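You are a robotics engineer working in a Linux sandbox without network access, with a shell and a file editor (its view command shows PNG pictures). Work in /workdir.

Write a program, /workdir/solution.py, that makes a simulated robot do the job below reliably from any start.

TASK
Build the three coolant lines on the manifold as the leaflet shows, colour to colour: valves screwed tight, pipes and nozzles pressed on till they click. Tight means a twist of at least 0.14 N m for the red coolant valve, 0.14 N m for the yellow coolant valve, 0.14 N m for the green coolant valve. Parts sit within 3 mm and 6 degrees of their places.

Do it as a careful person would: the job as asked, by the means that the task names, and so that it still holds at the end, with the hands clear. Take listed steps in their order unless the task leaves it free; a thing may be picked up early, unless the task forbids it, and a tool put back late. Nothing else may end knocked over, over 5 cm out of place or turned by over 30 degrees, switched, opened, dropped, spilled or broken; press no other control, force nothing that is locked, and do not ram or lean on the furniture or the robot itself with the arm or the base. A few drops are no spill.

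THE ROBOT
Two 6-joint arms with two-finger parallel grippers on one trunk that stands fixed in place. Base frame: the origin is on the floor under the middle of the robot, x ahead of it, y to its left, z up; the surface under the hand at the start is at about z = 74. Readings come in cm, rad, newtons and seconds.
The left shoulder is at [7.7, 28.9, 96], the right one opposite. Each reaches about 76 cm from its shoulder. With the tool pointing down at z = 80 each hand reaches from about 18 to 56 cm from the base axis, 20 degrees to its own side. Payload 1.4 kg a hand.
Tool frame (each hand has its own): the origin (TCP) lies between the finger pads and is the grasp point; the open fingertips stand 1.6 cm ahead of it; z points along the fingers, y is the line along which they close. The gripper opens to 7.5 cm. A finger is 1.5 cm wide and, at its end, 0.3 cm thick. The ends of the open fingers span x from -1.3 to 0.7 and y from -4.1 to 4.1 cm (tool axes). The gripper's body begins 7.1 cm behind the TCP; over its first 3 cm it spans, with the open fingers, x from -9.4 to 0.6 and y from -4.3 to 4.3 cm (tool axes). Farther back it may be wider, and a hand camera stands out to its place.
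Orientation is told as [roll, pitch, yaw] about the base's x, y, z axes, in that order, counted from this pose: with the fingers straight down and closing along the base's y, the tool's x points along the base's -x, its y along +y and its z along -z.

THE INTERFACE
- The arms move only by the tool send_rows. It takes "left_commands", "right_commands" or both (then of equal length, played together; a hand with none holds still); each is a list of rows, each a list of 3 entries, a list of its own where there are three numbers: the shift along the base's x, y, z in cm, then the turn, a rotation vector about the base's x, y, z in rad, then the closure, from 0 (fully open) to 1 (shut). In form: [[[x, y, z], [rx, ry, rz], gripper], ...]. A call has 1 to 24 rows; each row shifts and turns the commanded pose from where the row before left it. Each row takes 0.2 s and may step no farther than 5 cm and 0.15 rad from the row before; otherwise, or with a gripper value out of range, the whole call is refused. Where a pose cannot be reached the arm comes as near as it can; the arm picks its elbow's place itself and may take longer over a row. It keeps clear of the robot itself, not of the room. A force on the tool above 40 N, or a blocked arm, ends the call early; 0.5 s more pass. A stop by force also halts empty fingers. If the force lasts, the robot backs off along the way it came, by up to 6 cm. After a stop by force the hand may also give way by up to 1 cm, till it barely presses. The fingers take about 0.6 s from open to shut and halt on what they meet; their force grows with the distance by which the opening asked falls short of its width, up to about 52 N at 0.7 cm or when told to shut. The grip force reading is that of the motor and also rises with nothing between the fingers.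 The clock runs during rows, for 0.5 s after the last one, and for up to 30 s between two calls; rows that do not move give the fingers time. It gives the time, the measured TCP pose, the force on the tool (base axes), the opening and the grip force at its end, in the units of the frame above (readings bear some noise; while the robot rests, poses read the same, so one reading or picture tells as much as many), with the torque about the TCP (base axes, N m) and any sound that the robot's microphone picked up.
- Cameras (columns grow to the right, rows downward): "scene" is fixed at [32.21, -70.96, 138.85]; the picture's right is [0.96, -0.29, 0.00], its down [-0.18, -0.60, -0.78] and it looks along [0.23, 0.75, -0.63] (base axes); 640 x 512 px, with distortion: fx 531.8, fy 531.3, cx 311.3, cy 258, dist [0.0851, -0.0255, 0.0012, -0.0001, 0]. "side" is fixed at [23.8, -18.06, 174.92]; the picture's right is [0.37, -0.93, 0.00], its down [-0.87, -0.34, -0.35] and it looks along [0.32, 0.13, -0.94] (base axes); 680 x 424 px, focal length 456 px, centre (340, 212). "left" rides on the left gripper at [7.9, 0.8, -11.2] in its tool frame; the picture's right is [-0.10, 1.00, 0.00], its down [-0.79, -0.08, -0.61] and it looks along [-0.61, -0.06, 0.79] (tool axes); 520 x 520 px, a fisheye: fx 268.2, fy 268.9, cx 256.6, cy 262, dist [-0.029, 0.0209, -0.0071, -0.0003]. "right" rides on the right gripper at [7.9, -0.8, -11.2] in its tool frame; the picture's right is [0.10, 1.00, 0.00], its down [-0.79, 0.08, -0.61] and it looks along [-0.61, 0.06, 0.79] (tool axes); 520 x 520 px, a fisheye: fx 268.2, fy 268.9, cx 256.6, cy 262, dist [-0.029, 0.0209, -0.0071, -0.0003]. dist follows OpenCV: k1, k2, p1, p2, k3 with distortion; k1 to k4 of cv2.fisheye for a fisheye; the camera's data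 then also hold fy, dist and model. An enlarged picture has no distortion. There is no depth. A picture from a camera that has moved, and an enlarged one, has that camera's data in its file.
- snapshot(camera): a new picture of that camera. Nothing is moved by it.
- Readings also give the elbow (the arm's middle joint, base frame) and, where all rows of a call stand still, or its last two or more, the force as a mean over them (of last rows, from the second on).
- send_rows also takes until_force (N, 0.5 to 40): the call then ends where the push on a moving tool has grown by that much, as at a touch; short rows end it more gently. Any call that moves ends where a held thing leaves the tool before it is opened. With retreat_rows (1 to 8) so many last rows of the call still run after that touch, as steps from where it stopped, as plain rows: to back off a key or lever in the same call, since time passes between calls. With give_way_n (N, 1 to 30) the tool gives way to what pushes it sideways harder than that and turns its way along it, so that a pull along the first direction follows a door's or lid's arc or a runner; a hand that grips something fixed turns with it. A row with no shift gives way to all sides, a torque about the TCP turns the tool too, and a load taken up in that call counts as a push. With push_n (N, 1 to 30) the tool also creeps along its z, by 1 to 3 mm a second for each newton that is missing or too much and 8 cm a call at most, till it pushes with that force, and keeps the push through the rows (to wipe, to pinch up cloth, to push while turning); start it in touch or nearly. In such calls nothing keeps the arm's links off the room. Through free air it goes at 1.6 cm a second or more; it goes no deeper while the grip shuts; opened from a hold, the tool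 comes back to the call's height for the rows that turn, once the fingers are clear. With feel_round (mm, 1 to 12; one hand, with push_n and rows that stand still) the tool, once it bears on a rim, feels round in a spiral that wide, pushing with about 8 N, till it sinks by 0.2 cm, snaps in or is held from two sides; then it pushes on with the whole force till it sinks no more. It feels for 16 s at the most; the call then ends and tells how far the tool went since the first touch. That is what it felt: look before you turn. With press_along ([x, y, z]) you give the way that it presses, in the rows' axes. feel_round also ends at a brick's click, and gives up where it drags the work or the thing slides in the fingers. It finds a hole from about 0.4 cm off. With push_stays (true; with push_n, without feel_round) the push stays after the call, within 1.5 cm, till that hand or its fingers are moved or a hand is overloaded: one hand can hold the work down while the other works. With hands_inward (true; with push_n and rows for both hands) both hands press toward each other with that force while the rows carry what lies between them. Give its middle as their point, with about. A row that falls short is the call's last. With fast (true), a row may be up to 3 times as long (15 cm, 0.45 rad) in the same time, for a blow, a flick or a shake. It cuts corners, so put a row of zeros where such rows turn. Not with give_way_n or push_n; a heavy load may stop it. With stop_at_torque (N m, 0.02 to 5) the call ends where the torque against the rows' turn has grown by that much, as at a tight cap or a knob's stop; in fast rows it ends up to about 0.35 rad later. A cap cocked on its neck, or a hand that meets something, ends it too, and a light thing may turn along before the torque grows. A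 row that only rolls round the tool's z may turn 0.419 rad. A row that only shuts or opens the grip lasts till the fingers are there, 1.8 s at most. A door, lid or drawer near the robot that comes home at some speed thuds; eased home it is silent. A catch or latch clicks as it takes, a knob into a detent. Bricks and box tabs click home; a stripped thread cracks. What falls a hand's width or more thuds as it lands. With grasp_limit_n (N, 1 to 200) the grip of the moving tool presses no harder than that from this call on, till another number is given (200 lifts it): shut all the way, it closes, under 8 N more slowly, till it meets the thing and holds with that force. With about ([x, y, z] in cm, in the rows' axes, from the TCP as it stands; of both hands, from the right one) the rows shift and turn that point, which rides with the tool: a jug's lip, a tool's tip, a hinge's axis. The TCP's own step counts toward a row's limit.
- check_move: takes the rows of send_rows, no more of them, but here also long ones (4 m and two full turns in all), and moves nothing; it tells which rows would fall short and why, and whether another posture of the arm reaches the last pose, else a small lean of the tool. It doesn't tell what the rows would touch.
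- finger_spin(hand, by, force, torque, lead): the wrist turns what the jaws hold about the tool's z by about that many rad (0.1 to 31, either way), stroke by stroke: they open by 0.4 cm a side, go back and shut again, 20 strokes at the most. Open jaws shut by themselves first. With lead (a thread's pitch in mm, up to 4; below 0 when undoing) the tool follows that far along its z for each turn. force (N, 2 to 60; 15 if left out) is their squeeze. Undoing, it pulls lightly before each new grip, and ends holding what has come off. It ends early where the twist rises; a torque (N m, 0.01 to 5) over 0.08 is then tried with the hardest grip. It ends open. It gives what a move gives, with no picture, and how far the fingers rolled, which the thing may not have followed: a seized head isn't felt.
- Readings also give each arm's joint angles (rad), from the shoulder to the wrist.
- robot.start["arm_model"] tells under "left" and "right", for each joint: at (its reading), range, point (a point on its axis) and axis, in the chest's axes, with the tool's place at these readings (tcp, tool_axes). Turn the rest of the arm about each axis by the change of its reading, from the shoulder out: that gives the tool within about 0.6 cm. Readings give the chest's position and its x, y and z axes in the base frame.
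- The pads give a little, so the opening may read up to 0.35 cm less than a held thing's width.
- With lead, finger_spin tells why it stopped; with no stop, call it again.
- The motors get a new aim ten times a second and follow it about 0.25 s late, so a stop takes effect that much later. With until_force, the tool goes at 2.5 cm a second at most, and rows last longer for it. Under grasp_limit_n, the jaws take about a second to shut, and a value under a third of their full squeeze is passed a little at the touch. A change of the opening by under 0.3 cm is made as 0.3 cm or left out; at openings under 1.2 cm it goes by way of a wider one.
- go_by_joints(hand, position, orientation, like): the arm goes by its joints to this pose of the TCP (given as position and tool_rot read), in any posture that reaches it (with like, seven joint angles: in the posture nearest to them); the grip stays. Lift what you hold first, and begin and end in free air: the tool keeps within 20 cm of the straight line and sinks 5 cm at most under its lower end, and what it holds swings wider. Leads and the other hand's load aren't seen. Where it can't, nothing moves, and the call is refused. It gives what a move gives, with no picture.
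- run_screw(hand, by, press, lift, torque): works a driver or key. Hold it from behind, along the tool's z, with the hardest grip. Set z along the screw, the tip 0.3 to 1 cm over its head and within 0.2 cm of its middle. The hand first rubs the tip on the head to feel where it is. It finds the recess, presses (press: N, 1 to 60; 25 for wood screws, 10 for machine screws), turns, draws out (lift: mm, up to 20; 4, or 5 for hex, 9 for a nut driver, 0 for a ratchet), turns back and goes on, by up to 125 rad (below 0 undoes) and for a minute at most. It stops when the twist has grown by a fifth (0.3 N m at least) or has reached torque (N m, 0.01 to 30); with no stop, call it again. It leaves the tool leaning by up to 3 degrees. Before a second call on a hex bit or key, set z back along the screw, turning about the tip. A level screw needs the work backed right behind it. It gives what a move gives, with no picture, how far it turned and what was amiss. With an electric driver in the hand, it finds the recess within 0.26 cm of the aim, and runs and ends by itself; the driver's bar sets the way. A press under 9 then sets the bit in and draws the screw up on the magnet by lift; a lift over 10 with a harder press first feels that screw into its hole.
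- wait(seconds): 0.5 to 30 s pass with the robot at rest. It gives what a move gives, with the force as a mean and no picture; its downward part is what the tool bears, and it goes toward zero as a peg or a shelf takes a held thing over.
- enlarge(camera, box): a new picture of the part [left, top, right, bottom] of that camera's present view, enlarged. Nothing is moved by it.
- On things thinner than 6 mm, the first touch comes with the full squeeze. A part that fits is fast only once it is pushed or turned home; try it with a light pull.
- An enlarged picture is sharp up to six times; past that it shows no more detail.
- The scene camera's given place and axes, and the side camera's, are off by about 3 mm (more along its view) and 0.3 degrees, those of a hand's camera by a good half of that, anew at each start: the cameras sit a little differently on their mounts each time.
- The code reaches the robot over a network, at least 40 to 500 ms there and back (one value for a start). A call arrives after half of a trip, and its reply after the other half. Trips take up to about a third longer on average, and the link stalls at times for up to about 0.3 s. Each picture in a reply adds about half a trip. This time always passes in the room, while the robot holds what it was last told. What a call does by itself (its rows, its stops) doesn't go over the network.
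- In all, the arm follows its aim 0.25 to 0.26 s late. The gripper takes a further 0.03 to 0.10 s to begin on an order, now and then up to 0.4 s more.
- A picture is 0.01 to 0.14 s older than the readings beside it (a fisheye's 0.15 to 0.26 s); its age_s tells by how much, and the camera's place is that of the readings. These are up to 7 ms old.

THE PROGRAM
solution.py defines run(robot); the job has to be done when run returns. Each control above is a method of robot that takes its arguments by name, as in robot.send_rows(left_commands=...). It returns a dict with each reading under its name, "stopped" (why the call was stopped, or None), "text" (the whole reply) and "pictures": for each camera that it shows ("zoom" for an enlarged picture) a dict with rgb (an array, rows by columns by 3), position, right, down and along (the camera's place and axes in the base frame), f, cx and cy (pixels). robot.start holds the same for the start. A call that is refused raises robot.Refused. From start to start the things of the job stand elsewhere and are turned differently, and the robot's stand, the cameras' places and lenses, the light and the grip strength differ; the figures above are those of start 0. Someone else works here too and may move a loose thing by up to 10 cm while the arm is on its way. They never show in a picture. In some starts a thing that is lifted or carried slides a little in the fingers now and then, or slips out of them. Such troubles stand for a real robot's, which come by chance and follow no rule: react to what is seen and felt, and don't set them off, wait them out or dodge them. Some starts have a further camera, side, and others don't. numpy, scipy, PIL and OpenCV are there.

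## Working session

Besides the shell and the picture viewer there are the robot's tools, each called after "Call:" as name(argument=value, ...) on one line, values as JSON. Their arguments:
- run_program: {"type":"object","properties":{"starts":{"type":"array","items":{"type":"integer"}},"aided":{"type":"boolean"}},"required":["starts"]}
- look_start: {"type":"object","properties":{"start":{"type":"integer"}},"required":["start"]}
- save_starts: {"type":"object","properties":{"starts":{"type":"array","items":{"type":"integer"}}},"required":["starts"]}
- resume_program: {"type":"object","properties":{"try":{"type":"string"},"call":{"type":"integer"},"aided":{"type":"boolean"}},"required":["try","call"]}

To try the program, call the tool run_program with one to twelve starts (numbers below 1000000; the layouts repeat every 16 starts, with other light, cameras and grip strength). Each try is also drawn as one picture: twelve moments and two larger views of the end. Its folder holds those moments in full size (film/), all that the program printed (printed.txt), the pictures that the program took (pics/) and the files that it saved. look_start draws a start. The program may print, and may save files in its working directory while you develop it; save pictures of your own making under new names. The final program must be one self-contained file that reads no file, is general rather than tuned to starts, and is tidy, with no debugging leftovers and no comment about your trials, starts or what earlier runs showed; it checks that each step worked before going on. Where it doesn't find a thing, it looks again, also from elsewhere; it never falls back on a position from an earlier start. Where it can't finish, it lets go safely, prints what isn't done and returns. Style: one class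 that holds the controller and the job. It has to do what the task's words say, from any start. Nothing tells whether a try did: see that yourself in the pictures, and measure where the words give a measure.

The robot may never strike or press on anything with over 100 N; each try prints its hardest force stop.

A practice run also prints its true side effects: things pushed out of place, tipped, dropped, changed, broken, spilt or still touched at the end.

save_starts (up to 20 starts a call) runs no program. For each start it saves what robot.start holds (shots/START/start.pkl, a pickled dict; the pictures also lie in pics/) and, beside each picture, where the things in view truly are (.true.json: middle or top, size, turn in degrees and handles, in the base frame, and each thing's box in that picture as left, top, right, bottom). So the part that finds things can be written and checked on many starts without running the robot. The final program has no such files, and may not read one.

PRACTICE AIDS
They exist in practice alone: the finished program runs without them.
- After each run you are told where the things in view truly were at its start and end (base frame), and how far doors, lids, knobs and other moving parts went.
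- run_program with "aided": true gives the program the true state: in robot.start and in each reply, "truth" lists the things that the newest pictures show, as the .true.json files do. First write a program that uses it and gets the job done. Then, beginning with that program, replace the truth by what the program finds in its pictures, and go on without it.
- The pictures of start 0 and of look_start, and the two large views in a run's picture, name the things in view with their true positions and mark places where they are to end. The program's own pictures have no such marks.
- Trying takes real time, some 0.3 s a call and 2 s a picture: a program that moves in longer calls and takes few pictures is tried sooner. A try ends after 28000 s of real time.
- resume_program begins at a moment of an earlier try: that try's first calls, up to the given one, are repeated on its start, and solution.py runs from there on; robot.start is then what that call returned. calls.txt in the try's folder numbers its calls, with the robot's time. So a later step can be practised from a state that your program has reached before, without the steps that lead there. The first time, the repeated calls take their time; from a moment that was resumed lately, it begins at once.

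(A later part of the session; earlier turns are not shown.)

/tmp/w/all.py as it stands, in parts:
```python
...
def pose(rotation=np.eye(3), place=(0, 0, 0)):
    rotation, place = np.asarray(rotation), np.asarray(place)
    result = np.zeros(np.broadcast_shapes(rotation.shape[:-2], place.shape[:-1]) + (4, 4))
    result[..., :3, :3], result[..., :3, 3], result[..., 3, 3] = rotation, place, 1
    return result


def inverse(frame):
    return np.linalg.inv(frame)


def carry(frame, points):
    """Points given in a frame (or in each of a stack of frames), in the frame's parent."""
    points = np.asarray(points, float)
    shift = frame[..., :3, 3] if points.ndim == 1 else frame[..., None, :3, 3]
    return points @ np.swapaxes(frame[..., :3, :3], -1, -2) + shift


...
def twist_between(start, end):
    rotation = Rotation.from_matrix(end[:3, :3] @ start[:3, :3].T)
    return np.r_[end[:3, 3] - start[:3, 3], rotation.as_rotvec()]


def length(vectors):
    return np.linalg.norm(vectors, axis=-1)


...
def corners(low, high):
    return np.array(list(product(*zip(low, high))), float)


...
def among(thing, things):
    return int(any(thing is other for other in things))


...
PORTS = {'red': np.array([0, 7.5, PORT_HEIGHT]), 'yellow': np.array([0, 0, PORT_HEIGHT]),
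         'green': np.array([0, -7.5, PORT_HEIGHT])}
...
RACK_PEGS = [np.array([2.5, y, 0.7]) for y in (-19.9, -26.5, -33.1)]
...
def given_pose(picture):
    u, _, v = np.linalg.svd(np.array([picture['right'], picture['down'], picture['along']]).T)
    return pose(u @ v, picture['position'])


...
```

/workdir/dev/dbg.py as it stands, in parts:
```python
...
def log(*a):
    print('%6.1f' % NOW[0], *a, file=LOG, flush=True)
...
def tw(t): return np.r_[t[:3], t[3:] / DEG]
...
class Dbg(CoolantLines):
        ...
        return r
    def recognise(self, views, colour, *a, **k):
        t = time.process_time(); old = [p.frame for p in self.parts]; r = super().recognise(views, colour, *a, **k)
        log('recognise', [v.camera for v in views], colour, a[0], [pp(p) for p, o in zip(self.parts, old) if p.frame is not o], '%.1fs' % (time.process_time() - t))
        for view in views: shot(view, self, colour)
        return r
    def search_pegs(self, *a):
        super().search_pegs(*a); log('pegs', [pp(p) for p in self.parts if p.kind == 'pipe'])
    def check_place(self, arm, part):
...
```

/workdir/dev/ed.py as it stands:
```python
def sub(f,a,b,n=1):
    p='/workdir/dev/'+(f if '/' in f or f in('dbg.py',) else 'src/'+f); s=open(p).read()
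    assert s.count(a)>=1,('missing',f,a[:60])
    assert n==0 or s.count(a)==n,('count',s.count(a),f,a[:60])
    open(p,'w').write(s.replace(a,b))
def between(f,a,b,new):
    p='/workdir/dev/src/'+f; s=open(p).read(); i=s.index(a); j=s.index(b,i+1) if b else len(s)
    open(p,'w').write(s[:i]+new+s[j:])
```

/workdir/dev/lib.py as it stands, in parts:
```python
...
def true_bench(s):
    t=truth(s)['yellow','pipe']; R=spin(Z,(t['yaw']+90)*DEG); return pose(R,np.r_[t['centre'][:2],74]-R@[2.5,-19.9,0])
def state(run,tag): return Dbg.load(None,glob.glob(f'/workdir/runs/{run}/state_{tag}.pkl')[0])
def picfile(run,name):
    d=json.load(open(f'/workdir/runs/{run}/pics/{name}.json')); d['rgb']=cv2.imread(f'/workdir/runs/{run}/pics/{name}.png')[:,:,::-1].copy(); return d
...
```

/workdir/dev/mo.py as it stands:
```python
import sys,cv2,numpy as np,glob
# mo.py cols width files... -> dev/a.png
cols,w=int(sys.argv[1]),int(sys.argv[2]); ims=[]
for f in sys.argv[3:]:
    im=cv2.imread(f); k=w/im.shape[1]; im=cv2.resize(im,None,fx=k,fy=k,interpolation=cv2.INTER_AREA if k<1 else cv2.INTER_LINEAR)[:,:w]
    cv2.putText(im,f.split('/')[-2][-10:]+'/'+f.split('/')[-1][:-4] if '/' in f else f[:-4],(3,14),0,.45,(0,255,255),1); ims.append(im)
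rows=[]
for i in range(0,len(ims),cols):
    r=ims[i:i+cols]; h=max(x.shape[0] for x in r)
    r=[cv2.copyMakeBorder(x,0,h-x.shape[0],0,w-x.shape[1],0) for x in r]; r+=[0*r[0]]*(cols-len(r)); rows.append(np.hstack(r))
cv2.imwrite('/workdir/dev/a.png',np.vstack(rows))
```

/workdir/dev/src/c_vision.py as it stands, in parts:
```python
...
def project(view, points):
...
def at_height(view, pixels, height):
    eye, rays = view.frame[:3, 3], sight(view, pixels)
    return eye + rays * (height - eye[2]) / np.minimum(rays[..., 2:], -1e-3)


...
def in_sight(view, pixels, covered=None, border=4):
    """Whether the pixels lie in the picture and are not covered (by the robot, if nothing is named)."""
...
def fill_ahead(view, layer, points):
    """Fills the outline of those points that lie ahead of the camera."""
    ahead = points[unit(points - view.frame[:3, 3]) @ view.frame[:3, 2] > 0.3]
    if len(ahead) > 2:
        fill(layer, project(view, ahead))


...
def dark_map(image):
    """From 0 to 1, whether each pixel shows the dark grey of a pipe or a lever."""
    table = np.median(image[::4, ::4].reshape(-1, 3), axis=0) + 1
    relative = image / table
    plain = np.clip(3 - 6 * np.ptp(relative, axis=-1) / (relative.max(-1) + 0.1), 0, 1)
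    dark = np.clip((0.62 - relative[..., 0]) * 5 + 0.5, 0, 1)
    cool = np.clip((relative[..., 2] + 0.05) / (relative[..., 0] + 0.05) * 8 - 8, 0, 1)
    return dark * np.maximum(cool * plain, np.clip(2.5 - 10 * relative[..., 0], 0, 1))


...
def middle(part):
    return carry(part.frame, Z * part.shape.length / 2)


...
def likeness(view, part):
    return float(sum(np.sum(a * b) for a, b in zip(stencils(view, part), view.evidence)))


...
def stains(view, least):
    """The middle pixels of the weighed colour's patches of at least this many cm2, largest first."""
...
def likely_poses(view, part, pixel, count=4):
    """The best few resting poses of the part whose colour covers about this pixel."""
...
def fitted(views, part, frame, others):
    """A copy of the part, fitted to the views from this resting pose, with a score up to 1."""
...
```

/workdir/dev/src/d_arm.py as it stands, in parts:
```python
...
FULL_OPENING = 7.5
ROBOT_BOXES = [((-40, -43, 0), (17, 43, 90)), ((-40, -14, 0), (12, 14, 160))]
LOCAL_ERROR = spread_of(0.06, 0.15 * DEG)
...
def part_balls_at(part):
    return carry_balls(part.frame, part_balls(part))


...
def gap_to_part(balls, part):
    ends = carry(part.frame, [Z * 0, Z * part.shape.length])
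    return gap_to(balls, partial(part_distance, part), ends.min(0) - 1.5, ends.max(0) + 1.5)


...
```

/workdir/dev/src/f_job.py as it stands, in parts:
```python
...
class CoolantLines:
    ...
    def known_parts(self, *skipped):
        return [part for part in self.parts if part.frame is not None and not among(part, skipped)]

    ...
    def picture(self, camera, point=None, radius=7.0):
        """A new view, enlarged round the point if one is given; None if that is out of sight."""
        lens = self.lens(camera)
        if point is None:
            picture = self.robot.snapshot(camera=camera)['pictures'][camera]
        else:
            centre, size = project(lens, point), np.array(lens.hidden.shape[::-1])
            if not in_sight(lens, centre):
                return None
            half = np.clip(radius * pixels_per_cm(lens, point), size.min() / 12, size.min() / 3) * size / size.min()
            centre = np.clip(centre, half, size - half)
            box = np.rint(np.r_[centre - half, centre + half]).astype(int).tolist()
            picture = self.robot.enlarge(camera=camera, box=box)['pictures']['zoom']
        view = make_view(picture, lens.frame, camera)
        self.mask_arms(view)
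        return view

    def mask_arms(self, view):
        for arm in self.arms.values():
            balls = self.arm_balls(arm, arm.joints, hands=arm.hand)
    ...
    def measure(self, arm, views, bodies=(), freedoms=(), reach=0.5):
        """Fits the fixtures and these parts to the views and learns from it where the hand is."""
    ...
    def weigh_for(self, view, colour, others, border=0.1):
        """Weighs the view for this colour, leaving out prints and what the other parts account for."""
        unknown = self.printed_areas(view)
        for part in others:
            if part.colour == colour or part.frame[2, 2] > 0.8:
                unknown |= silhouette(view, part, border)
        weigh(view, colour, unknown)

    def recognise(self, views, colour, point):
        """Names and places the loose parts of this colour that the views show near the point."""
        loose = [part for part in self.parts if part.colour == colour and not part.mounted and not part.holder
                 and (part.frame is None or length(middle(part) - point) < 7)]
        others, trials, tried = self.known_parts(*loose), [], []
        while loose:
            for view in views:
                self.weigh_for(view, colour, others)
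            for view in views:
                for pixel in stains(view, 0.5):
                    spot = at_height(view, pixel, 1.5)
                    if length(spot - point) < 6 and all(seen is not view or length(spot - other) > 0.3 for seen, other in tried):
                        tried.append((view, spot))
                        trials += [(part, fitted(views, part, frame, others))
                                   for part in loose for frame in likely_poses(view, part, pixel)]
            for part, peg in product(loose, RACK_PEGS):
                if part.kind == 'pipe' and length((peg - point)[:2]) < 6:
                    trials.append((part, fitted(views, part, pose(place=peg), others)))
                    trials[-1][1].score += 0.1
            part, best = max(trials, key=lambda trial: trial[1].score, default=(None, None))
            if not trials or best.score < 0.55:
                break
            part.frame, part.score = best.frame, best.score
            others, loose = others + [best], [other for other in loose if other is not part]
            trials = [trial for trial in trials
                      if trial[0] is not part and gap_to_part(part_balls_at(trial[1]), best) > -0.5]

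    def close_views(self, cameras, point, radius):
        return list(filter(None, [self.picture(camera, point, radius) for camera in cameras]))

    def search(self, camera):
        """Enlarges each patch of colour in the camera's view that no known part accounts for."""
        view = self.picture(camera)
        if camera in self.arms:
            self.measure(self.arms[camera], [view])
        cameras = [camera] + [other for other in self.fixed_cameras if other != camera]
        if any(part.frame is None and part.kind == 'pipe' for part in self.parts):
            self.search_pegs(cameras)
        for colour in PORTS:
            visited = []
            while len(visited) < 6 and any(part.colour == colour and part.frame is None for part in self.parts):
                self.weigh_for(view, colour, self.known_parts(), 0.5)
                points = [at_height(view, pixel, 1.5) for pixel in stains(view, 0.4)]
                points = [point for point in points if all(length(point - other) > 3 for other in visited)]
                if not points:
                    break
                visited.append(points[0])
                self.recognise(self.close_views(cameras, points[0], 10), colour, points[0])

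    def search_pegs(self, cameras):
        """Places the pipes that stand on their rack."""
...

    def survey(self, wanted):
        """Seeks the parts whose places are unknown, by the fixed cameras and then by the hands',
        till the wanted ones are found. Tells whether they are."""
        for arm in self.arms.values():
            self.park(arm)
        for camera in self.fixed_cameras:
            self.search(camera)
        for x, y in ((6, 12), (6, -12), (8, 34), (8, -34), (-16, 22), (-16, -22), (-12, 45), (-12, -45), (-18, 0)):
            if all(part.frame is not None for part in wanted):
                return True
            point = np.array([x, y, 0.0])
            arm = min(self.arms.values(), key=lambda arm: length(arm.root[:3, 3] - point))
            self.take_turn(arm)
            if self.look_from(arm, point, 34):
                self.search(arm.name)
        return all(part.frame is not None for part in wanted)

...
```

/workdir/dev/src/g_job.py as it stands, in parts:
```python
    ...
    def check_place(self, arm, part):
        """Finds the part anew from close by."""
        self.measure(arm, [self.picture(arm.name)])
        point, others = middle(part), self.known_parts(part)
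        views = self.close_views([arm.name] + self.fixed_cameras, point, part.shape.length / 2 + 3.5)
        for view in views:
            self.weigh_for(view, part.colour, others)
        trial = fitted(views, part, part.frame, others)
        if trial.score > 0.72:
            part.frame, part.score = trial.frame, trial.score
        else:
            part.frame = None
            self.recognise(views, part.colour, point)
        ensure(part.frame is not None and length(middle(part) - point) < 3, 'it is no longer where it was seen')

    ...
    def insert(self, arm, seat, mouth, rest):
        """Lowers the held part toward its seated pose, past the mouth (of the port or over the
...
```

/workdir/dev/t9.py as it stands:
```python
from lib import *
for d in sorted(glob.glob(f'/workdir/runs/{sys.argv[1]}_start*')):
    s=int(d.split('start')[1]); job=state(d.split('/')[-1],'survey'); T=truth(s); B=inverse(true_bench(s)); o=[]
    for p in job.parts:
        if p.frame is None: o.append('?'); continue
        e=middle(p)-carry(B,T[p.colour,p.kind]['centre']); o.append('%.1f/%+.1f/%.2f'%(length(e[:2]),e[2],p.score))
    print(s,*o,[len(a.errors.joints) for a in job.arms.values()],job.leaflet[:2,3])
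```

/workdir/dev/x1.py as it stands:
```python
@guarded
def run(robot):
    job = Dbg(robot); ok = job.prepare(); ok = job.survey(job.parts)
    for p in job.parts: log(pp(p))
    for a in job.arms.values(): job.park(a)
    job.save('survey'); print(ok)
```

View /workdir/dev/a.png

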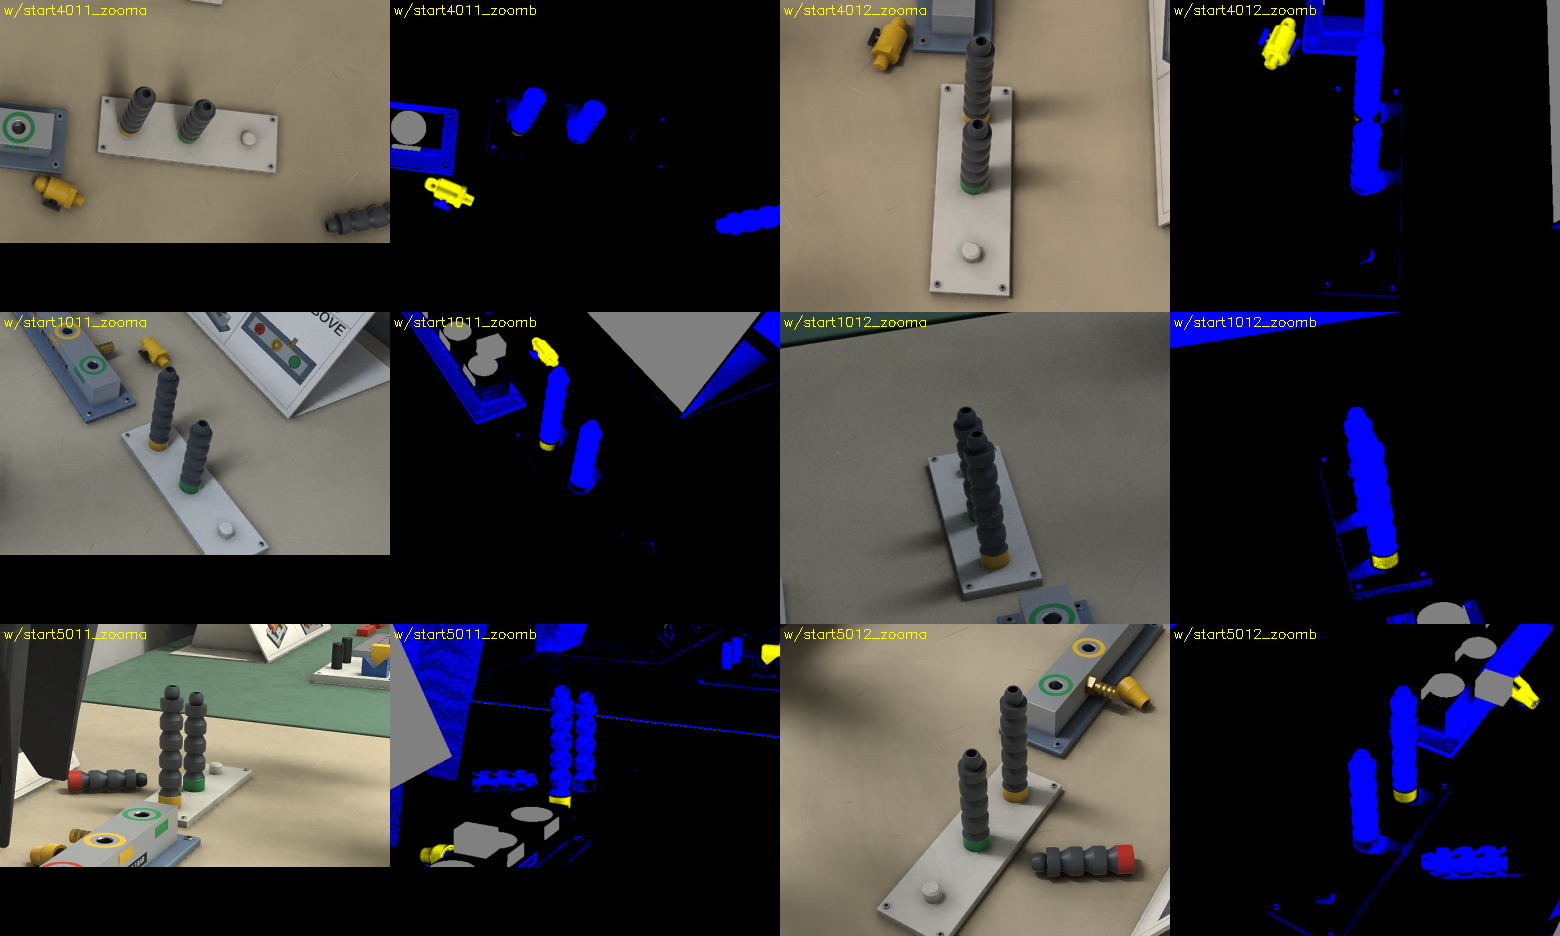

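```bash
cd /workdir/dev; cat > /tmp/e.py <<'E'
import sys; sys.path.insert(0,'/workdir/dev')
from ed import *
sub('c_vision.py',"table = np.median(image[::4, ::4].reshape(-1, 3), axis=0) + 1","table = np.percentile(image[::4, ::4].reshape(-1, 3), 65, axis=0) + 1")
sub('d_arm.py',"ROBOT_BOXES = [((-40, -43, 0), (17, 43, 90)), ((-40, -14, 0), (12, 14, 160))]","ROBOT_BOXES = [((-40, -43, 72), (17, 43, 90)), ((-40, -14, 72), (12, 14, 160))]")
sub('f_job.py',"""        self.mask_arms(view)
        return view

    def mask_arms(self, view):
""","""        self.mask_robot(view)
        return view

    def mask_robot(self, view):
        if view.camera not in self.arms:
            fill_ahead(view, view.hidden, carry(inverse(self.bench), corners((0, -42, 74), (16, 42, 89))))
""")
between('f_job.py',"    def recognise(","    def close_views(",'''    def loose_parts(self, colour):
        return [part for part in self.parts
                if part.colour == colour and not (part.mounted or part.holder or part.screwing)]

    def recognise(self, views, point, wanted):
        """Names and places the loose parts that the views show near the point: the wanted ones,
        which are of one colour, and those of that colour that were last seen there."""
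        colour = wanted[0].colour
        loose = [part for part in self.loose_parts(colour) if among(part, wanted) or
                 part.frame is not None and length(middle(part) - point) < 7]
        others, trials, tried = self.known_parts(*loose), [], []
        while loose:
            for view in views:
                self.weigh_for(view, colour, others)
            for view in views:
                for pixel in stains(view, 0.5):
                    spot = at_height(view, pixel, 1.5)
                    if length(spot - point) < 6 and all(seen is not view or length(spot - other) > 0.3 for seen, other in tried):
                        tried.append((view, spot))
                        trials += [(part, fitted(views, part, frame, others))
                                   for part in loose for frame in likely_poses(view, part, pixel)]
            part, best = max(trials, key=lambda trial: trial[1].score, default=(None, None))
            if not trials or best.score < 0.55:
                break
            part.frame, part.score = best.frame, best.score
            others, loose = others + [best], [other for other in loose if other is not part]
            trials = [trial for trial in trials
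                      if trial[0] is not part and gap_to_part(part_balls_at(trial[1]), best) > -0.5]

''')
between('f_job.py',"    def search(self, camera):","    def survey(",'''    def missing(self, view, part):
        """Whether the part's place is unknown or the view shows that it is no longer there."""
        if part.frame is None:
            return True
        self.weigh_for(view, part.colour, self.known_parts(part))
        return likeness(view, part) < -0.15 and in_sight(view, project(view, middle(part)))

    def search(self, camera):
        """Seeks the missing parts: enlarges each patch of their colours in the camera's view that
        no known part accounts for."""
        view = self.picture(camera)
        if camera in self.arms:
            self.measure(self.arms[camera], [view])
        cameras = [camera] + [other for other in self.fixed_cameras if other != camera]
        if any(part.frame is None and part.kind == 'pipe' for part in self.parts):
            self.search_racks(cameras)
        for colour in PORTS:
            visited = []
            for _ in range(6):
                wanted = [part for part in self.loose_parts(colour) if self.missing(view, part)]
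                self.weigh_for(view, colour, self.known_parts(), 0.5)
                points = [at_height(view, pixel, 1.5) for pixel in stains(view, 0.4)]
                points = [point for point in points if all(length(point - other) > 3 for other in visited)]
                if not wanted or not points:
                    break
                visited.append(points[0])
                self.recognise(self.close_views(cameras, points[0], 10), points[0], wanted)

    def search_racks(self, cameras):
        """Places the pipes that stand on their rack, the likeliest first."""
        views = self.close_views(cameras, RACK_PEGS[1] + 5 * Z, 13)
        while views:
            others, trials = self.known_parts(), []
            pegs = [peg for peg in RACK_PEGS if all(length(peg - other.frame[:3, 3]) > 2 for other in others)]
            for part in self.parts:
                if part.kind == 'pipe' and part.frame is None:
                    for view in views:
                        self.weigh_for(view, part.colour, others)
                    trials += [(part, fitted(views, part, pose(place=peg), others)) for peg in pegs]
            part, best = max(trials, key=lambda trial: trial[1].score, default=(None, None))
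            if not trials or best.score < 0.5:
                return
            part.frame, part.score = best.frame, best.score

''')
sub('g_job.py',"self.recognise(views, part.colour, point)","self.recognise(views, point, [part])")
sub('dbg.py','''    def recognise(self, views, colour, *a, **k):
        t = time.process_time(); old = [p.frame for p in self.parts]; r = super().recognise(views, colour, *a, **k)
        log('recognise', [v.camera for v in views], colour, a[0],''','''    def recognise(self, views, point, wanted):
        colour = wanted[0].colour; t = time.process_time(); old = [p.frame for p in self.parts]; r = super().recognise(views, point, wanted)
        log('recognise', [v.camera for v in views], colour, [p.kind for p in wanted], point,''')
sub('dbg.py','''    def search_pegs(self, *a):
        super().search_pegs(*a);''','''    def search_racks(self, *a):
        super().search_racks(*a);''')
E
python3 /tmp/e.py; ./mk.sh x1.py
```

```text
(no output)
```

Call:
run_program(starts=[3,4,8,9,10,11,12,13,14,15])

```text
start 3: the program ran to its end; ended at 80 s after 43 calls; force stops 0; side effects: none; picture: runs/024_start3/film.png
truly, at the start (base frame, cm): red coolant valve middle [44.3, -27.6, 75.2], turned -139.0 degrees; short jointed pipe middle [2.7, -53.1, 75.2], turned -112.0 degrees; red needle nozzle middle [48.1, 2.9, 74.9], turned 111.0 degrees; yellow coolant valve middle [58.3, -23.6, 75.2], turned -40.0 degrees; long jointed pipe middle [21.3, -53.0, 81.1], turned -135.0 degrees; yellow wide nozzle middle [42.4, -8.3, 75.1], turned 145.0 degrees; green coolant valve middle [73.6, -37.7, 75.2], turned -85.0 degrees; medium jointed pipe middle [16.6, -57.6, 80.1], turned -135.0 degrees; green shower nozzle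 middle [35.3, -49.9, 75.4], turned -88.0 degrees; leaflet middle [52.1, -55.4, 87.3], turned -134.0 degrees
truly, at the end (base frame, cm): red coolant valve middle [44.3, -27.6, 75.2], turned -139.0 degrees; short jointed pipe middle [2.7, -53.1, 75.2], turned -112.0 degrees; red needle nozzle middle [48.1, 2.9, 74.9], turned 111.0 degrees; yellow coolant valve middle [58.3, -23.6, 75.2], turned -40.0 degrees; long jointed pipe middle [21.3, -53.0, 81.1], turned -135.0 degrees; yellow wide nozzle middle [42.4, -8.3, 75.1], turned 145.0 degrees; green coolant valve middle [73.6, -37.7, 75.2], turned -85.0 degrees; medium jointed pipe middle [16.6, -57.6, 80.1], turned -135.0 degrees; green shower nozzle middle [35.3, -49.9, 75.4], turned -88.0 degrees
True

start 4: the program ran to its end; ended at 85 s after 42 calls; force stops 0; side effects: none; picture: runs/024_start4/film.png
truly, at the start (base frame, cm): red coolant valve middle [71.9, 13.1, 75.2], turned 18.0 degrees; short jointed pipe middle [45.0, -58.7, 75.2], turned 107.0 degrees; red needle nozzle middle [64.0, -6.8, 74.9], turned 94.0 degrees; yellow coolant valve middle [43.7, -25.2, 75.2], turned 163.0 degrees; long jointed pipe middle [52.5, -32.4, 81.1], turned -90.0 degrees; yellow wide nozzle middle [55.6, -11.0, 75.1], turned 177.0 degrees; green coolant valve middle [54.9, 32.1, 75.2], turned 31.0 degrees; medium jointed pipe middle [52.5, -39.0, 80.1], turned -90.0 degrees; green shower nozzle middle [43.8, -11.7, 75.4], turned 62.0 degrees
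truly, at the end (base frame, cm): red coolant valve middle [71.9, 13.1, 75.2], turned 18.0 degrees; short jointed pipe middle [45.0, -58.7, 75.2], turned 107.0 degrees; red needle nozzle middle [64.0, -6.8, 74.9], turned 94.0 degrees; yellow coolant valve middle [43.7, -25.2, 75.2], turned 163.0 degrees; long jointed pipe middle [52.5, -32.4, 81.1], turned -90.0 degrees; yellow wide nozzle middle [55.6, -11.0, 75.1], turned 177.0 degrees; green coolant valve middle [54.9, 32.1, 75.2], turned 31.0 degrees; medium jointed pipe middle [52.5, -39.0, 80.1], turned -90.0 degrees; green shower nozzle middle [43.8, -11.7, 75.4], turned 62.0 degrees
True

start 8: the program ran to its end; ended at 98 s after 43 calls; force stops 0; side effects: none; picture: runs/024_start8/film.png
truly, at the start (base frame, cm): red coolant valve middle [52.0, 39.1, 75.2], turned 16.0 degrees; short jointed pipe middle [35.8, -29.1, 75.2], turned 104.0 degrees; red needle nozzle middle [45.6, 7.2, 75.2], turned -91.0 degrees; yellow coolant valve middle [35.4, 8.0, 75.2], turned 38.0 degrees; long jointed pipe middle [52.5, -27.4, 81.1], turned -90.0 degrees; yellow wide nozzle middle [57.0, -6.2, 75.1], turned 22.0 degrees; green coolant valve middle [75.9, 16.4, 75.2], turned -11.0 degrees; medium jointed pipe middle [52.5, -34.0, 80.1], turned -90.0 degrees; green shower nozzle middle [60.6, 14.9, 75.4], turned -64.0 degrees
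truly, at the end (base frame, cm): red coolant valve middle [52.0, 39.1, 75.2], turned 16.0 degrees; short jointed pipe middle [35.8, -29.1, 75.2], turned 104.0 degrees; red needle nozzle middle [45.6, 7.2, 75.2], turned -91.0 degrees; yellow coolant valve middle [35.4, 8.0, 75.2], turned 38.0 degrees; long jointed pipe middle [52.5, -27.4, 81.1], turned -90.0 degrees; yellow wide nozzle middle [57.0, -6.2, 75.1], turned 22.0 degrees; green coolant valve middle [75.9, 16.4, 75.2], turned -11.0 degrees; medium jointed pipe middle [52.5, -34.0, 80.1], turned -90.0 degrees; green shower nozzle middle [60.6, 14.9, 75.4], turned -64.0 degrees
True

start 9: the program ran to its end; ended at 98 s after 44 calls; force stops 0; side effects: none; picture: runs/024_start9/film.png
truly, at the start (base frame, cm): red coolant valve middle [48.3, 7.5, 75.5], turned -80.0 degrees; short jointed pipe middle [56.1, -38.4, 75.9], turned 4.0 degrees; red needle nozzle middle [59.6, -0.8, 74.9], turned -120.0 degrees; yellow coolant valve middle [44.7, -10.2, 75.2], turned 8.0 degrees; long jointed pipe middle [52.5, -27.4, 81.1], turned -90.0 degrees; yellow wide nozzle middle [69.8, 13.4, 75.1], turned 117.0 degrees; green coolant valve middle [43.9, -5.3, 75.1], turned -146.0 degrees; medium jointed pipe middle [52.5, -34.0, 80.1], turned -90.0 degrees; green shower nozzle middle [78.4, 19.1, 75.4], turned 67.0 degrees
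truly, at the end (base frame, cm): red coolant valve middle [48.3, 7.5, 75.5], turned -80.0 degrees; short jointed pipe middle [56.1, -38.4, 75.9], turned 4.0 degrees; red needle nozzle middle [59.6, -0.8, 74.9], turned -120.0 degrees; yellow coolant valve middle [44.7, -10.2, 75.2], turned 8.0 degrees; long jointed pipe middle [52.5, -27.4, 81.1], turned -90.0 degrees; yellow wide nozzle middle [69.8, 13.4, 75.1], turned 117.0 degrees; green coolant valve middle [43.9, -5.3, 75.1], turned -146.0 degrees; medium jointed pipe middle [52.5, -34.0, 80.1], turned -90.0 degrees; green shower nozzle middle [78.4, 19.1, 75.4], turned 67.0 degrees
True

start 10: the program ran to its end; ended at 97 s after 43 calls; force stops 0; side effects: none; picture: runs/024_start10/film.png
truly, at the start (base frame, cm): red coolant valve middle [43.9, 2.5, 75.1], turned -119.0 degrees; short jointed pipe middle [38.8, -39.7, 75.2], turned -47.0 degrees; red needle nozzle middle [48.0, 22.9, 74.9], turned -127.0 degrees; yellow coolant valve middle [63.4, -16.2, 75.2], turned 160.0 degrees; long jointed pipe middle [52.5, -27.4, 81.1], turned -90.0 degrees; yellow wide nozzle middle [61.5, -1.5, 75.1], turned 100.0 degrees; green coolant valve middle [45.5, 16.6, 75.2], turned 122.0 degrees; medium jointed pipe middle [52.5, -34.0, 80.1], turned -90.0 degrees; green shower nozzle middle [57.2, -8.2, 75.4], turned -115.0 degrees
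truly, at the end (base frame, cm): red coolant valve middle [43.9, 2.5, 75.1], turned -119.0 degrees; short jointed pipe middle [38.8, -39.7, 75.2], turned -47.0 degrees; red needle nozzle middle [48.0, 22.9, 74.9], turned -127.0 degrees; yellow coolant valve middle [63.4, -16.2, 75.2], turned 160.0 degrees; long jointed pipe middle [52.5, -27.4, 81.1], turned -90.0 degrees; yellow wide nozzle middle [61.5, -1.5, 75.1], turned 100.0 degrees; green coolant valve middle [45.5, 16.6, 75.2], turned 122.0 degrees; medium jointed pipe middle [52.5, -34.0, 80.1], turned -90.0 degrees; green shower nozzle middle [57.2, -8.2, 75.4], turned -115.0 degrees
True

start 11: the program ran to its end; ended at 95 s after 45 calls; force stops 0; side effects: none; picture: runs/024_start11/film.png
truly, at the start (base frame, cm): red coolant valve middle [71.5, 30.4, 75.2], turned -88.0 degrees; short jointed pipe middle [68.5, -34.2, 75.2], turned 77.0 degrees; red needle nozzle middle [43.2, 4.2, 74.9], turned 67.0 degrees; yellow coolant valve middle [61.5, 1.1, 75.2], turned 119.0 degrees; long jointed pipe middle [52.5, -22.4, 81.1], turned -90.0 degrees; yellow wide nozzle middle [63.0, 35.9, 75.1], turned -139.0 degrees; green coolant valve middle [34.5, 22.3, 75.2], turned -166.0 degrees; medium jointed pipe middle [52.5, -29.0, 80.1], turned -90.0 degrees; green shower nozzle middle [43.9, 39.3, 75.4], turned 110.0 degrees
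truly, at the end (base frame, cm): red coolant valve middle [71.5, 30.4, 75.2], turned -88.0 degrees; short jointed pipe middle [68.5, -34.2, 75.2], turned 77.0 degrees; red needle nozzle middle [43.2, 4.2, 74.9], turned 67.0 degrees; yellow coolant valve middle [61.5, 1.1, 75.2], turned 119.0 degrees; long jointed pipe middle [52.5, -22.4, 81.1], turned -90.0 degrees; yellow wide nozzle middle [63.0, 35.9, 75.1], turned -139.0 degrees; green coolant valve middle [34.5, 22.3, 75.2], turned -166.0 degrees; medium jointed pipe middle [52.5, -29.0, 80.1], turned -90.0 degrees; green shower nozzle middle [43.9, 39.3, 75.4], turned 110.0 degrees
True

start 12: the program ran to its end; ended at 73 s after 43 calls; force stops 0; side effects: none; picture: runs/024_start12/film.png
truly, at the start (base frame, cm): red coolant valve middle [47.3, 15.4, 75.5], turned -23.0 degrees; short jointed pipe middle [38.2, -35.5, 75.2], turned 160.0 degrees; red needle nozzle middle [58.9, 36.0, 74.9], turned -19.0 degrees; yellow coolant valve middle [76.2, 13.9, 75.2], turned 80.0 degrees; long jointed pipe middle [52.5, -27.4, 81.1], turned -90.0 degrees; yellow wide nozzle middle [40.0, 29.0, 75.1], turned 119.0 degrees; green coolant valve middle [62.4, 2.2, 75.2], turned 132.0 degrees; medium jointed pipe middle [52.5, -34.0, 80.1], turned -90.0 degrees; green shower nozzle middle [59.1, -15.4, 75.4], turned 14.0 degrees
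truly, at the end (base frame, cm): red coolant valve middle [47.3, 15.4, 75.5], turned -23.0 degrees; short jointed pipe middle [38.2, -35.5, 75.2], turned 160.0 degrees; red needle nozzle middle [58.9, 36.0, 74.9], turned -19.0 degrees; yellow coolant valve middle [76.2, 13.9, 75.2], turned 80.0 degrees; long jointed pipe middle [52.5, -27.4, 81.1], turned -90.0 degrees; yellow wide nozzle middle [40.0, 29.0, 75.1], turned 119.0 degrees; green coolant valve middle [62.4, 2.2, 75.2], turned 132.0 degrees; medium jointed pipe middle [52.5, -34.0, 80.1], turned -90.0 degrees; green shower nozzle middle [59.1, -15.4, 75.4], turned 14.0 degrees
True

start 13: the program ran to its end; ended at 259 s after 133 calls; force stops 0; side effects: none; picture: runs/024_start13/film.png
truly, at the start (base frame, cm): red coolant valve middle [54.0, 32.6, 75.2], turned -147.0 degrees; short jointed pipe middle [42.9, -44.1, 75.2], turned -52.0 degrees; red needle nozzle middle [58.1, 3.2, 74.9], turned 61.0 degrees; yellow coolant valve middle [77.4, 21.8, 75.2], turned 176.0 degrees; long jointed pipe middle [52.5, -27.4, 81.1], turned -90.0 degrees; yellow wide nozzle middle [32.9, 7.5, 75.1], turned 2.0 degrees; green coolant valve middle [47.7, 22.8, 75.5], turned 169.0 degrees; medium jointed pipe middle [52.5, -34.0, 80.1], turned -90.0 degrees; green shower nozzle middle [61.7, -15.8, 75.4], turned 98.0 degrees
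truly, at the end (base frame, cm): red coolant valve middle [54.0, 32.6, 75.2], turned -147.0 degrees; short jointed pipe middle [42.9, -44.1, 75.2], turned -52.0 degrees; red needle nozzle middle [58.1, 3.2, 74.9], turned 61.0 degrees; yellow coolant valve middle [77.4, 21.8, 75.2], turned 176.0 degrees; long jointed pipe middle [52.5, -27.4, 81.1], turned -90.0 degrees; yellow wide nozzle middle [32.9, 7.5, 75.1], turned 2.0 degrees; green coolant valve middle [47.7, 22.8, 75.5], turned 169.0 degrees; medium jointed pipe middle [52.5, -34.0, 80.1], turned -90.0 degrees; green shower nozzle middle [61.7, -15.8, 75.4], turned 98.0 degrees
False

start 14: the program ran to its end; ended at 73 s after 42 calls; force stops 0; side effects: none; picture: runs/024_start14/film.png
truly, at the start (base frame, cm): red coolant valve middle [63.9, 44.7, 75.2], turned -128.0 degrees; short jointed pipe middle [32.6, -34.1, 75.2], turned 134.0 degrees; red needle nozzle middle [42.6, 23.5, 74.9], turned -122.0 degrees; yellow coolant valve middle [69.0, 32.5, 75.2], turned -21.0 degrees; long jointed pipe middle [52.5, -17.4, 81.1], turned -90.0 degrees; yellow wide nozzle middle [68.0, 24.9, 75.1], turned -38.0 degrees; green coolant valve middle [50.6, 40.5, 75.4], turned 90.0 degrees; medium jointed pipe middle [52.5, -24.0, 80.1], turned -90.0 degrees; green shower nozzle middle [57.4, 18.8, 75.4], turned -126.0 degrees
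truly, at the end (base frame, cm): red coolant valve middle [63.9, 44.7, 75.2], turned -128.0 degrees; short jointed pipe middle [32.6, -34.1, 75.2], turned 134.0 degrees; red needle nozzle middle [42.6, 23.5, 74.9], turned -122.0 degrees; yellow coolant valve middle [69.0, 32.5, 75.2], turned -21.0 degrees; long jointed pipe middle [52.5, -17.4, 81.1], turned -90.0 degrees; yellow wide nozzle middle [68.0, 24.9, 75.1], turned -38.0 degrees; green coolant valve middle [50.6, 40.5, 75.4], turned 90.0 degrees; medium jointed pipe middle [52.5, -24.0, 80.1], turned -90.0 degrees; green shower nozzle middle [57.4, 18.8, 75.4], turned -126.0 degrees
True

start 15: the program ran to its end; ended at 80 s after 43 calls; force stops 0; side effects: none; picture: runs/024_start15/film.png
truly, at the start (base frame, cm): red coolant valve middle [58.4, -8.5, 75.2], turned -152.0 degrees; short jointed pipe middle [59.2, -28.1, 75.2], turned -94.0 degrees; red needle nozzle middle [57.2, 13.2, 74.9], turned -103.0 degrees; yellow coolant valve middle [46.8, 16.9, 75.2], turned -19.0 degrees; long jointed pipe middle [52.5, -27.4, 81.1], turned -90.0 degrees; yellow wide nozzle middle [45.6, 30.9, 75.1], turned 92.0 degrees; green coolant valve middle [58.3, 24.4, 75.2], turned 165.0 degrees; medium jointed pipe middle [52.5, -34.0, 80.1], turned -90.0 degrees; green shower nozzle middle [56.8, -19.0, 75.3], turned 32.0 degrees
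truly, at the end (base frame, cm): red coolant valve middle [58.4, -8.5, 75.2], turned -152.0 degrees; short jointed pipe middle [59.2, -28.1, 75.2], turned -94.0 degrees; red needle nozzle middle [57.2, 13.2, 74.9], turned -103.0 degrees; yellow coolant valve middle [46.8, 16.9, 75.2], turned -19.0 degrees; long jointed pipe middle [52.5, -27.4, 81.1], turned -90.0 degrees; yellow wide nozzle middle [45.6, 30.9, 75.1], turned 92.0 degrees; green coolant valve middle [58.3, 24.4, 75.2], turned 165.0 degrees; medium jointed pipe middle [52.5, -34.0, 80.1], turned -90.0 degrees; green shower nozzle middle [56.8, -19.0, 75.3], turned 32.0 degrees
True
```

```bash
cd /workdir; python3 dev/t9.py 024; grep "recog" runs/024_start13/log.txt | cut -c1-200 | head -20; ls runs/024_start13/*.jpg | head -30 | xargs -n1 basename | tr '\n' ' '
```

```text
10 0.2/+0.5/0.80 0.4/+0.3/0.84 0.4/+0.2/0.92 0.0/+0.2/0.84 0.1/-0.0/0.69 0.1/-0.1/0.82 0.0/-0.1/0.85 0.0/+0.2/0.86 0.1/+0.0/0.93 [3, 3] [19.25  6.75]
11 0.4/+0.1/0.90 0.3/+0.1/0.79 0.4/-0.0/0.87 0.2/+0.5/0.79 0.1/-0.0/0.78 0.1/+0.0/0.85 0.1/+0.2/0.89 0.1/+0.3/0.85 0.1/-0.0/0.94 [3, 3] [20.   -1.25]
12 0.2/-0.3/0.66 0.4/+0.3/0.76 0.3/+0.2/0.90 0.1/+0.3/0.83 0.1/-0.0/0.66 0.1/+0.0/0.75 0.1/+0.2/0.91 0.1/+0.0/0.76 0.1/-0.0/0.94 [3, 3] [20.75 -7.5 ]
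13 0.3/+0.0/0.75 ? 0.4/-0.2/0.62 0.1/+0.0/0.63 0.2/+0.1/0.61 0.3/+0.1/0.72 0.1/-0.1/0.72 0.3/-0.2/0.61 0.1/-0.0/0.73 [6, 6] [19.   -0.25]
14 0.4/+0.2/0.88 0.3/+0.2/0.78 0.3/+0.0/0.91 0.1/+0.2/0.82 0.0/+0.0/0.66 0.0/+0.0/0.72 0.0/+0.1/0.91 0.1/+0.2/0.79 0.1/-0.0/0.91 [3, 3] [ 20.25 -10.25]
15 0.4/+0.1/0.84 0.3/+0.1/0.83 0.3/+0.1/0.91 0.0/+0.3/0.81 0.1/-0.1/0.74 0.1/-0.0/0.84 0.1/-0.0/0.88 0.0/+0.0/0.84 0.0/+0.1/0.85 [3, 3] [16.25 -0.75]
3 0.3/+0.0/0.87 0.3/+0.4/0.76 0.3/+0.4/0.91 0.1/+0.2/0.61 0.0/-0.0/0.75 0.1/-0.0/0.85 0.2/+0.1/0.89 0.1/+0.0/0.71 0.1/-0.0/0.92 [3, 3] [18.   -0.25]
4 0.3/+0.0/0.90 0.4/+0.0/0.72 0.4/-0.0/0.90 0.1/+0.4/0.84 0.1/-0.0/0.70 0.1/+0.0/0.83 0.0/+0.2/0.93 0.1/+0.1/0.66 0.0/-0.0/0.91 [3, 3] [19.25 -8.5 ]
8 0.4/+0.0/0.88 0.5/+0.3/0.71 0.4/+0.1/0.92 0.1/+0.2/0.81 0.1/-0.1/0.69 0.1/-0.1/0.77 0.1/-0.2/0.90 0.0/+0.0/0.78 0.0/+0.1/0.94 [3, 3] [17.75 -3.5 ]
9 0.3/-0.1/0.81 0.3/+0.3/0.75 0.4/+0.4/0.70 0.1/-0.2/0.79 0.1/-0.0/0.83 0.0/+0.0/0.81 0.1/-0.0/0.89 0.1/+0.2/0.80 0.1/-0.1/0.93 [3, 3] [17.   -9.25]
   8.6 recognise ['side', 'scene'] red ['valve', 'pipe', 'nozzle'] [ 4.56 36.85  1.5 ] ['red valve [ 4.68 36.94  1.61] head 121 slope -2 sc 0.67'] 5.4s
   8.6 recognise ['side', 'scene'] red ['pipe', 'nozzle'] [6.86 7.09 1.5 ] ['red nozzle [7.8  9.64 1.3 ] head 57 slope -22 sc 0.65'] 5.5s
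   8.6 recognise ['side', 'scene'] red ['pipe'] [-12.04 -36.16   1.5 ] [] 2.2s
   8.6 recognise ['side', 'scene'] yellow ['valve', 'nozzle'] [-17.84  12.83   1.5 ] ['yellow nozzle [-17.5   12.87   1.61] head 3 slope -38 sc 0.62'] 4.4s
   8.6 recognise ['side', 'scene'] yellow ['valve'] [27.31 26.68  1.5 ] [] 2.9s
   8.6 recognise ['side', 'scene'] green ['valve', 'nozzle'] [-2.75 27.49  1.5 ] ['green valve [-2.66 27.57  1.25] head -104 slope 10 sc 0.62'] 5.1s
   8.6 recognise ['side', 'scene'] green ['nozzle'] [ 10.  -11.4   1.5] ['green nozzle [ 10.1  -11.34   1.49] head -83 slope 7 sc 0.67'] 1.7s
   8.6 recognise ['scene', 'side'] red ['valve', 'pipe'] [ 3.47 41.56  1.5 ] ['red valve [ 4.78 36.8   1.53] head 121 slope -3 sc 0.67'] 4.5s
   8.6 recognise ['scene', 'side'] red ['valve', 'pipe'] [ -9.52 -33.83   1.5 ] [] 3.2s
   8.6 recognise ['scene', 'side'] yellow ['valve'] [27.56 30.16  1.5 ] [] 2.1s
  97.6 recognise ['side', 'scene'] red ['pipe'] [-12.01 -36.14   1.5 ] [] 1.5s
  97.6 recognise ['side', 'scene'] red ['pipe'] [6.19 6.02 1.5 ] ['red nozzle [7.81 8.95 0.85] head 37 slope -49 sc 0.68'] 5.2s
  97.6 recognise ['side', 'scene'] yellow ['valve'] [27.28 26.66  1.5 ] [] 2.1s
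  97.6 recognise ['scene', 'side'] red ['valve', 'pipe'] [ 3.63 41.42  1.5 ] ['red valve [ 4.71 36.88  1.58] head 121 slope -2 sc 0.67'] 3.9s
  97.6 recognise ['scene', 'side'] red ['valve', 'pipe'] [ -9.53 -33.84   1.5 ] [] 2.9s
  97.6 recognise ['scene', 'side'] yellow ['valve'] [27.57 30.1   1.5 ] [] 2.2s
 126.6 recognise ['left', 'side', 'scene'] red ['pipe'] [ 8.32 12.3   1.5 ] ['red nozzle [ 8.15 10.76  0.84] head 61 slope -13 sc 0.72'] 6.9s
 126.6 recognise ['left', 'side', 'scene'] yellow ['valve', 'nozzle'] [-16.88  15.31   1.5 ] ['yellow nozzle [-17.    15.25   0.91] head 2 slope -11 sc 0.61'] 7.5s
 126.6 recognise ['left', 'side', 'scene'] green ['valve', 'nozzle'] [11.97 -8.35  1.5 ] ['green nozzle [11.69 -8.2   1.4 ] head -82 slope 6 sc 0.73'] 7.1s
 126.6 recognise ['left', 'side', 'scene'] green ['valve'] [-1.82 31.67  1.5 ] ['green valve [-2.62 30.53  1.3 ] head -106 slope -5 sc 0.62'] 2.9s
v001_side_red.jpg v002_scene_red.jpg v003_side_red.jpg v004_scene_red.jpg v005_side_red.jpg v006_scene_red.jpg v007_side_yellow.jpg v008_scene_yellow.jpg v009_side_yellow.jpg v010_scene_yellow.jpg v011_side_green.jpg v012_scene_green.jpg v013_side_green.jpg v014_scene_green.jpg v015_scene_red.jpg v016_side_red.jpg v017_scene_red.jpg v018_side_red.jpg v019_scene_yellow.jpg v020_side_yellow.jpg v021_right_m.jpg v022_right_m.jpg v023_right_m.jpg v024_left_m.jpg v025_left_m.jpg v026_left_m.jpg v027_side_red.jpg v028_scene_red.jpg v029_side_red.jpg v030_scene_red.jpg 
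```

```bash
cd /workdir/runs/024_start13; python3 /workdir/dev/mo.py 3 520 pics/006_side.png pics/007_scene.png pics/008_zoom.png v001_side_red.jpg v002_scene_red.jpg v010_scene_yellow.jpg; ls pics | head -30 | tr '\n' ' '; python3 - <<'E'
import sys; sys.path.insert(0,'/workdir/dev')
from lib import *
job=state('024_start13','survey'); print(tw(twist_between(true_bench(13),job.bench)))
for c in job.fixed_cameras:
    d=picfile('024_start13','000_'+c); print(c,tw(twist_between(given_pose(d),job.bench@job.lenses[c].frame)), d['position'])
E
```

```text
000_left.json 000_left.png 000_right.json 000_right.png 000_scene.json 000_scene.png 000_side.json 000_side.png 001_side.json 001_side.png 002_scene.json 002_scene.png 006_side.json 006_side.png 007_scene.json 007_scene.png 008_zoom.json 008_zoom.png 009_zoom.json 009_zoom.png 010_side.json 010_side.png 011_zoom.json 011_zoom.png 012_zoom.json 012_zoom.png 013_zoom.json 013_zoom.png 014_zoom.json 014_zoom.png [-0.42  1.26  0.01  0.   -0.    1.07]
side [-0.39 -0.26 -0.41 -0.75  0.38 -1.01] [79.42, -5.09, 180.24]
scene [ 0.51  0.24 -0.54 -0.19 -0.04  0.83] [-1.3, -64.95, 140.26]
```

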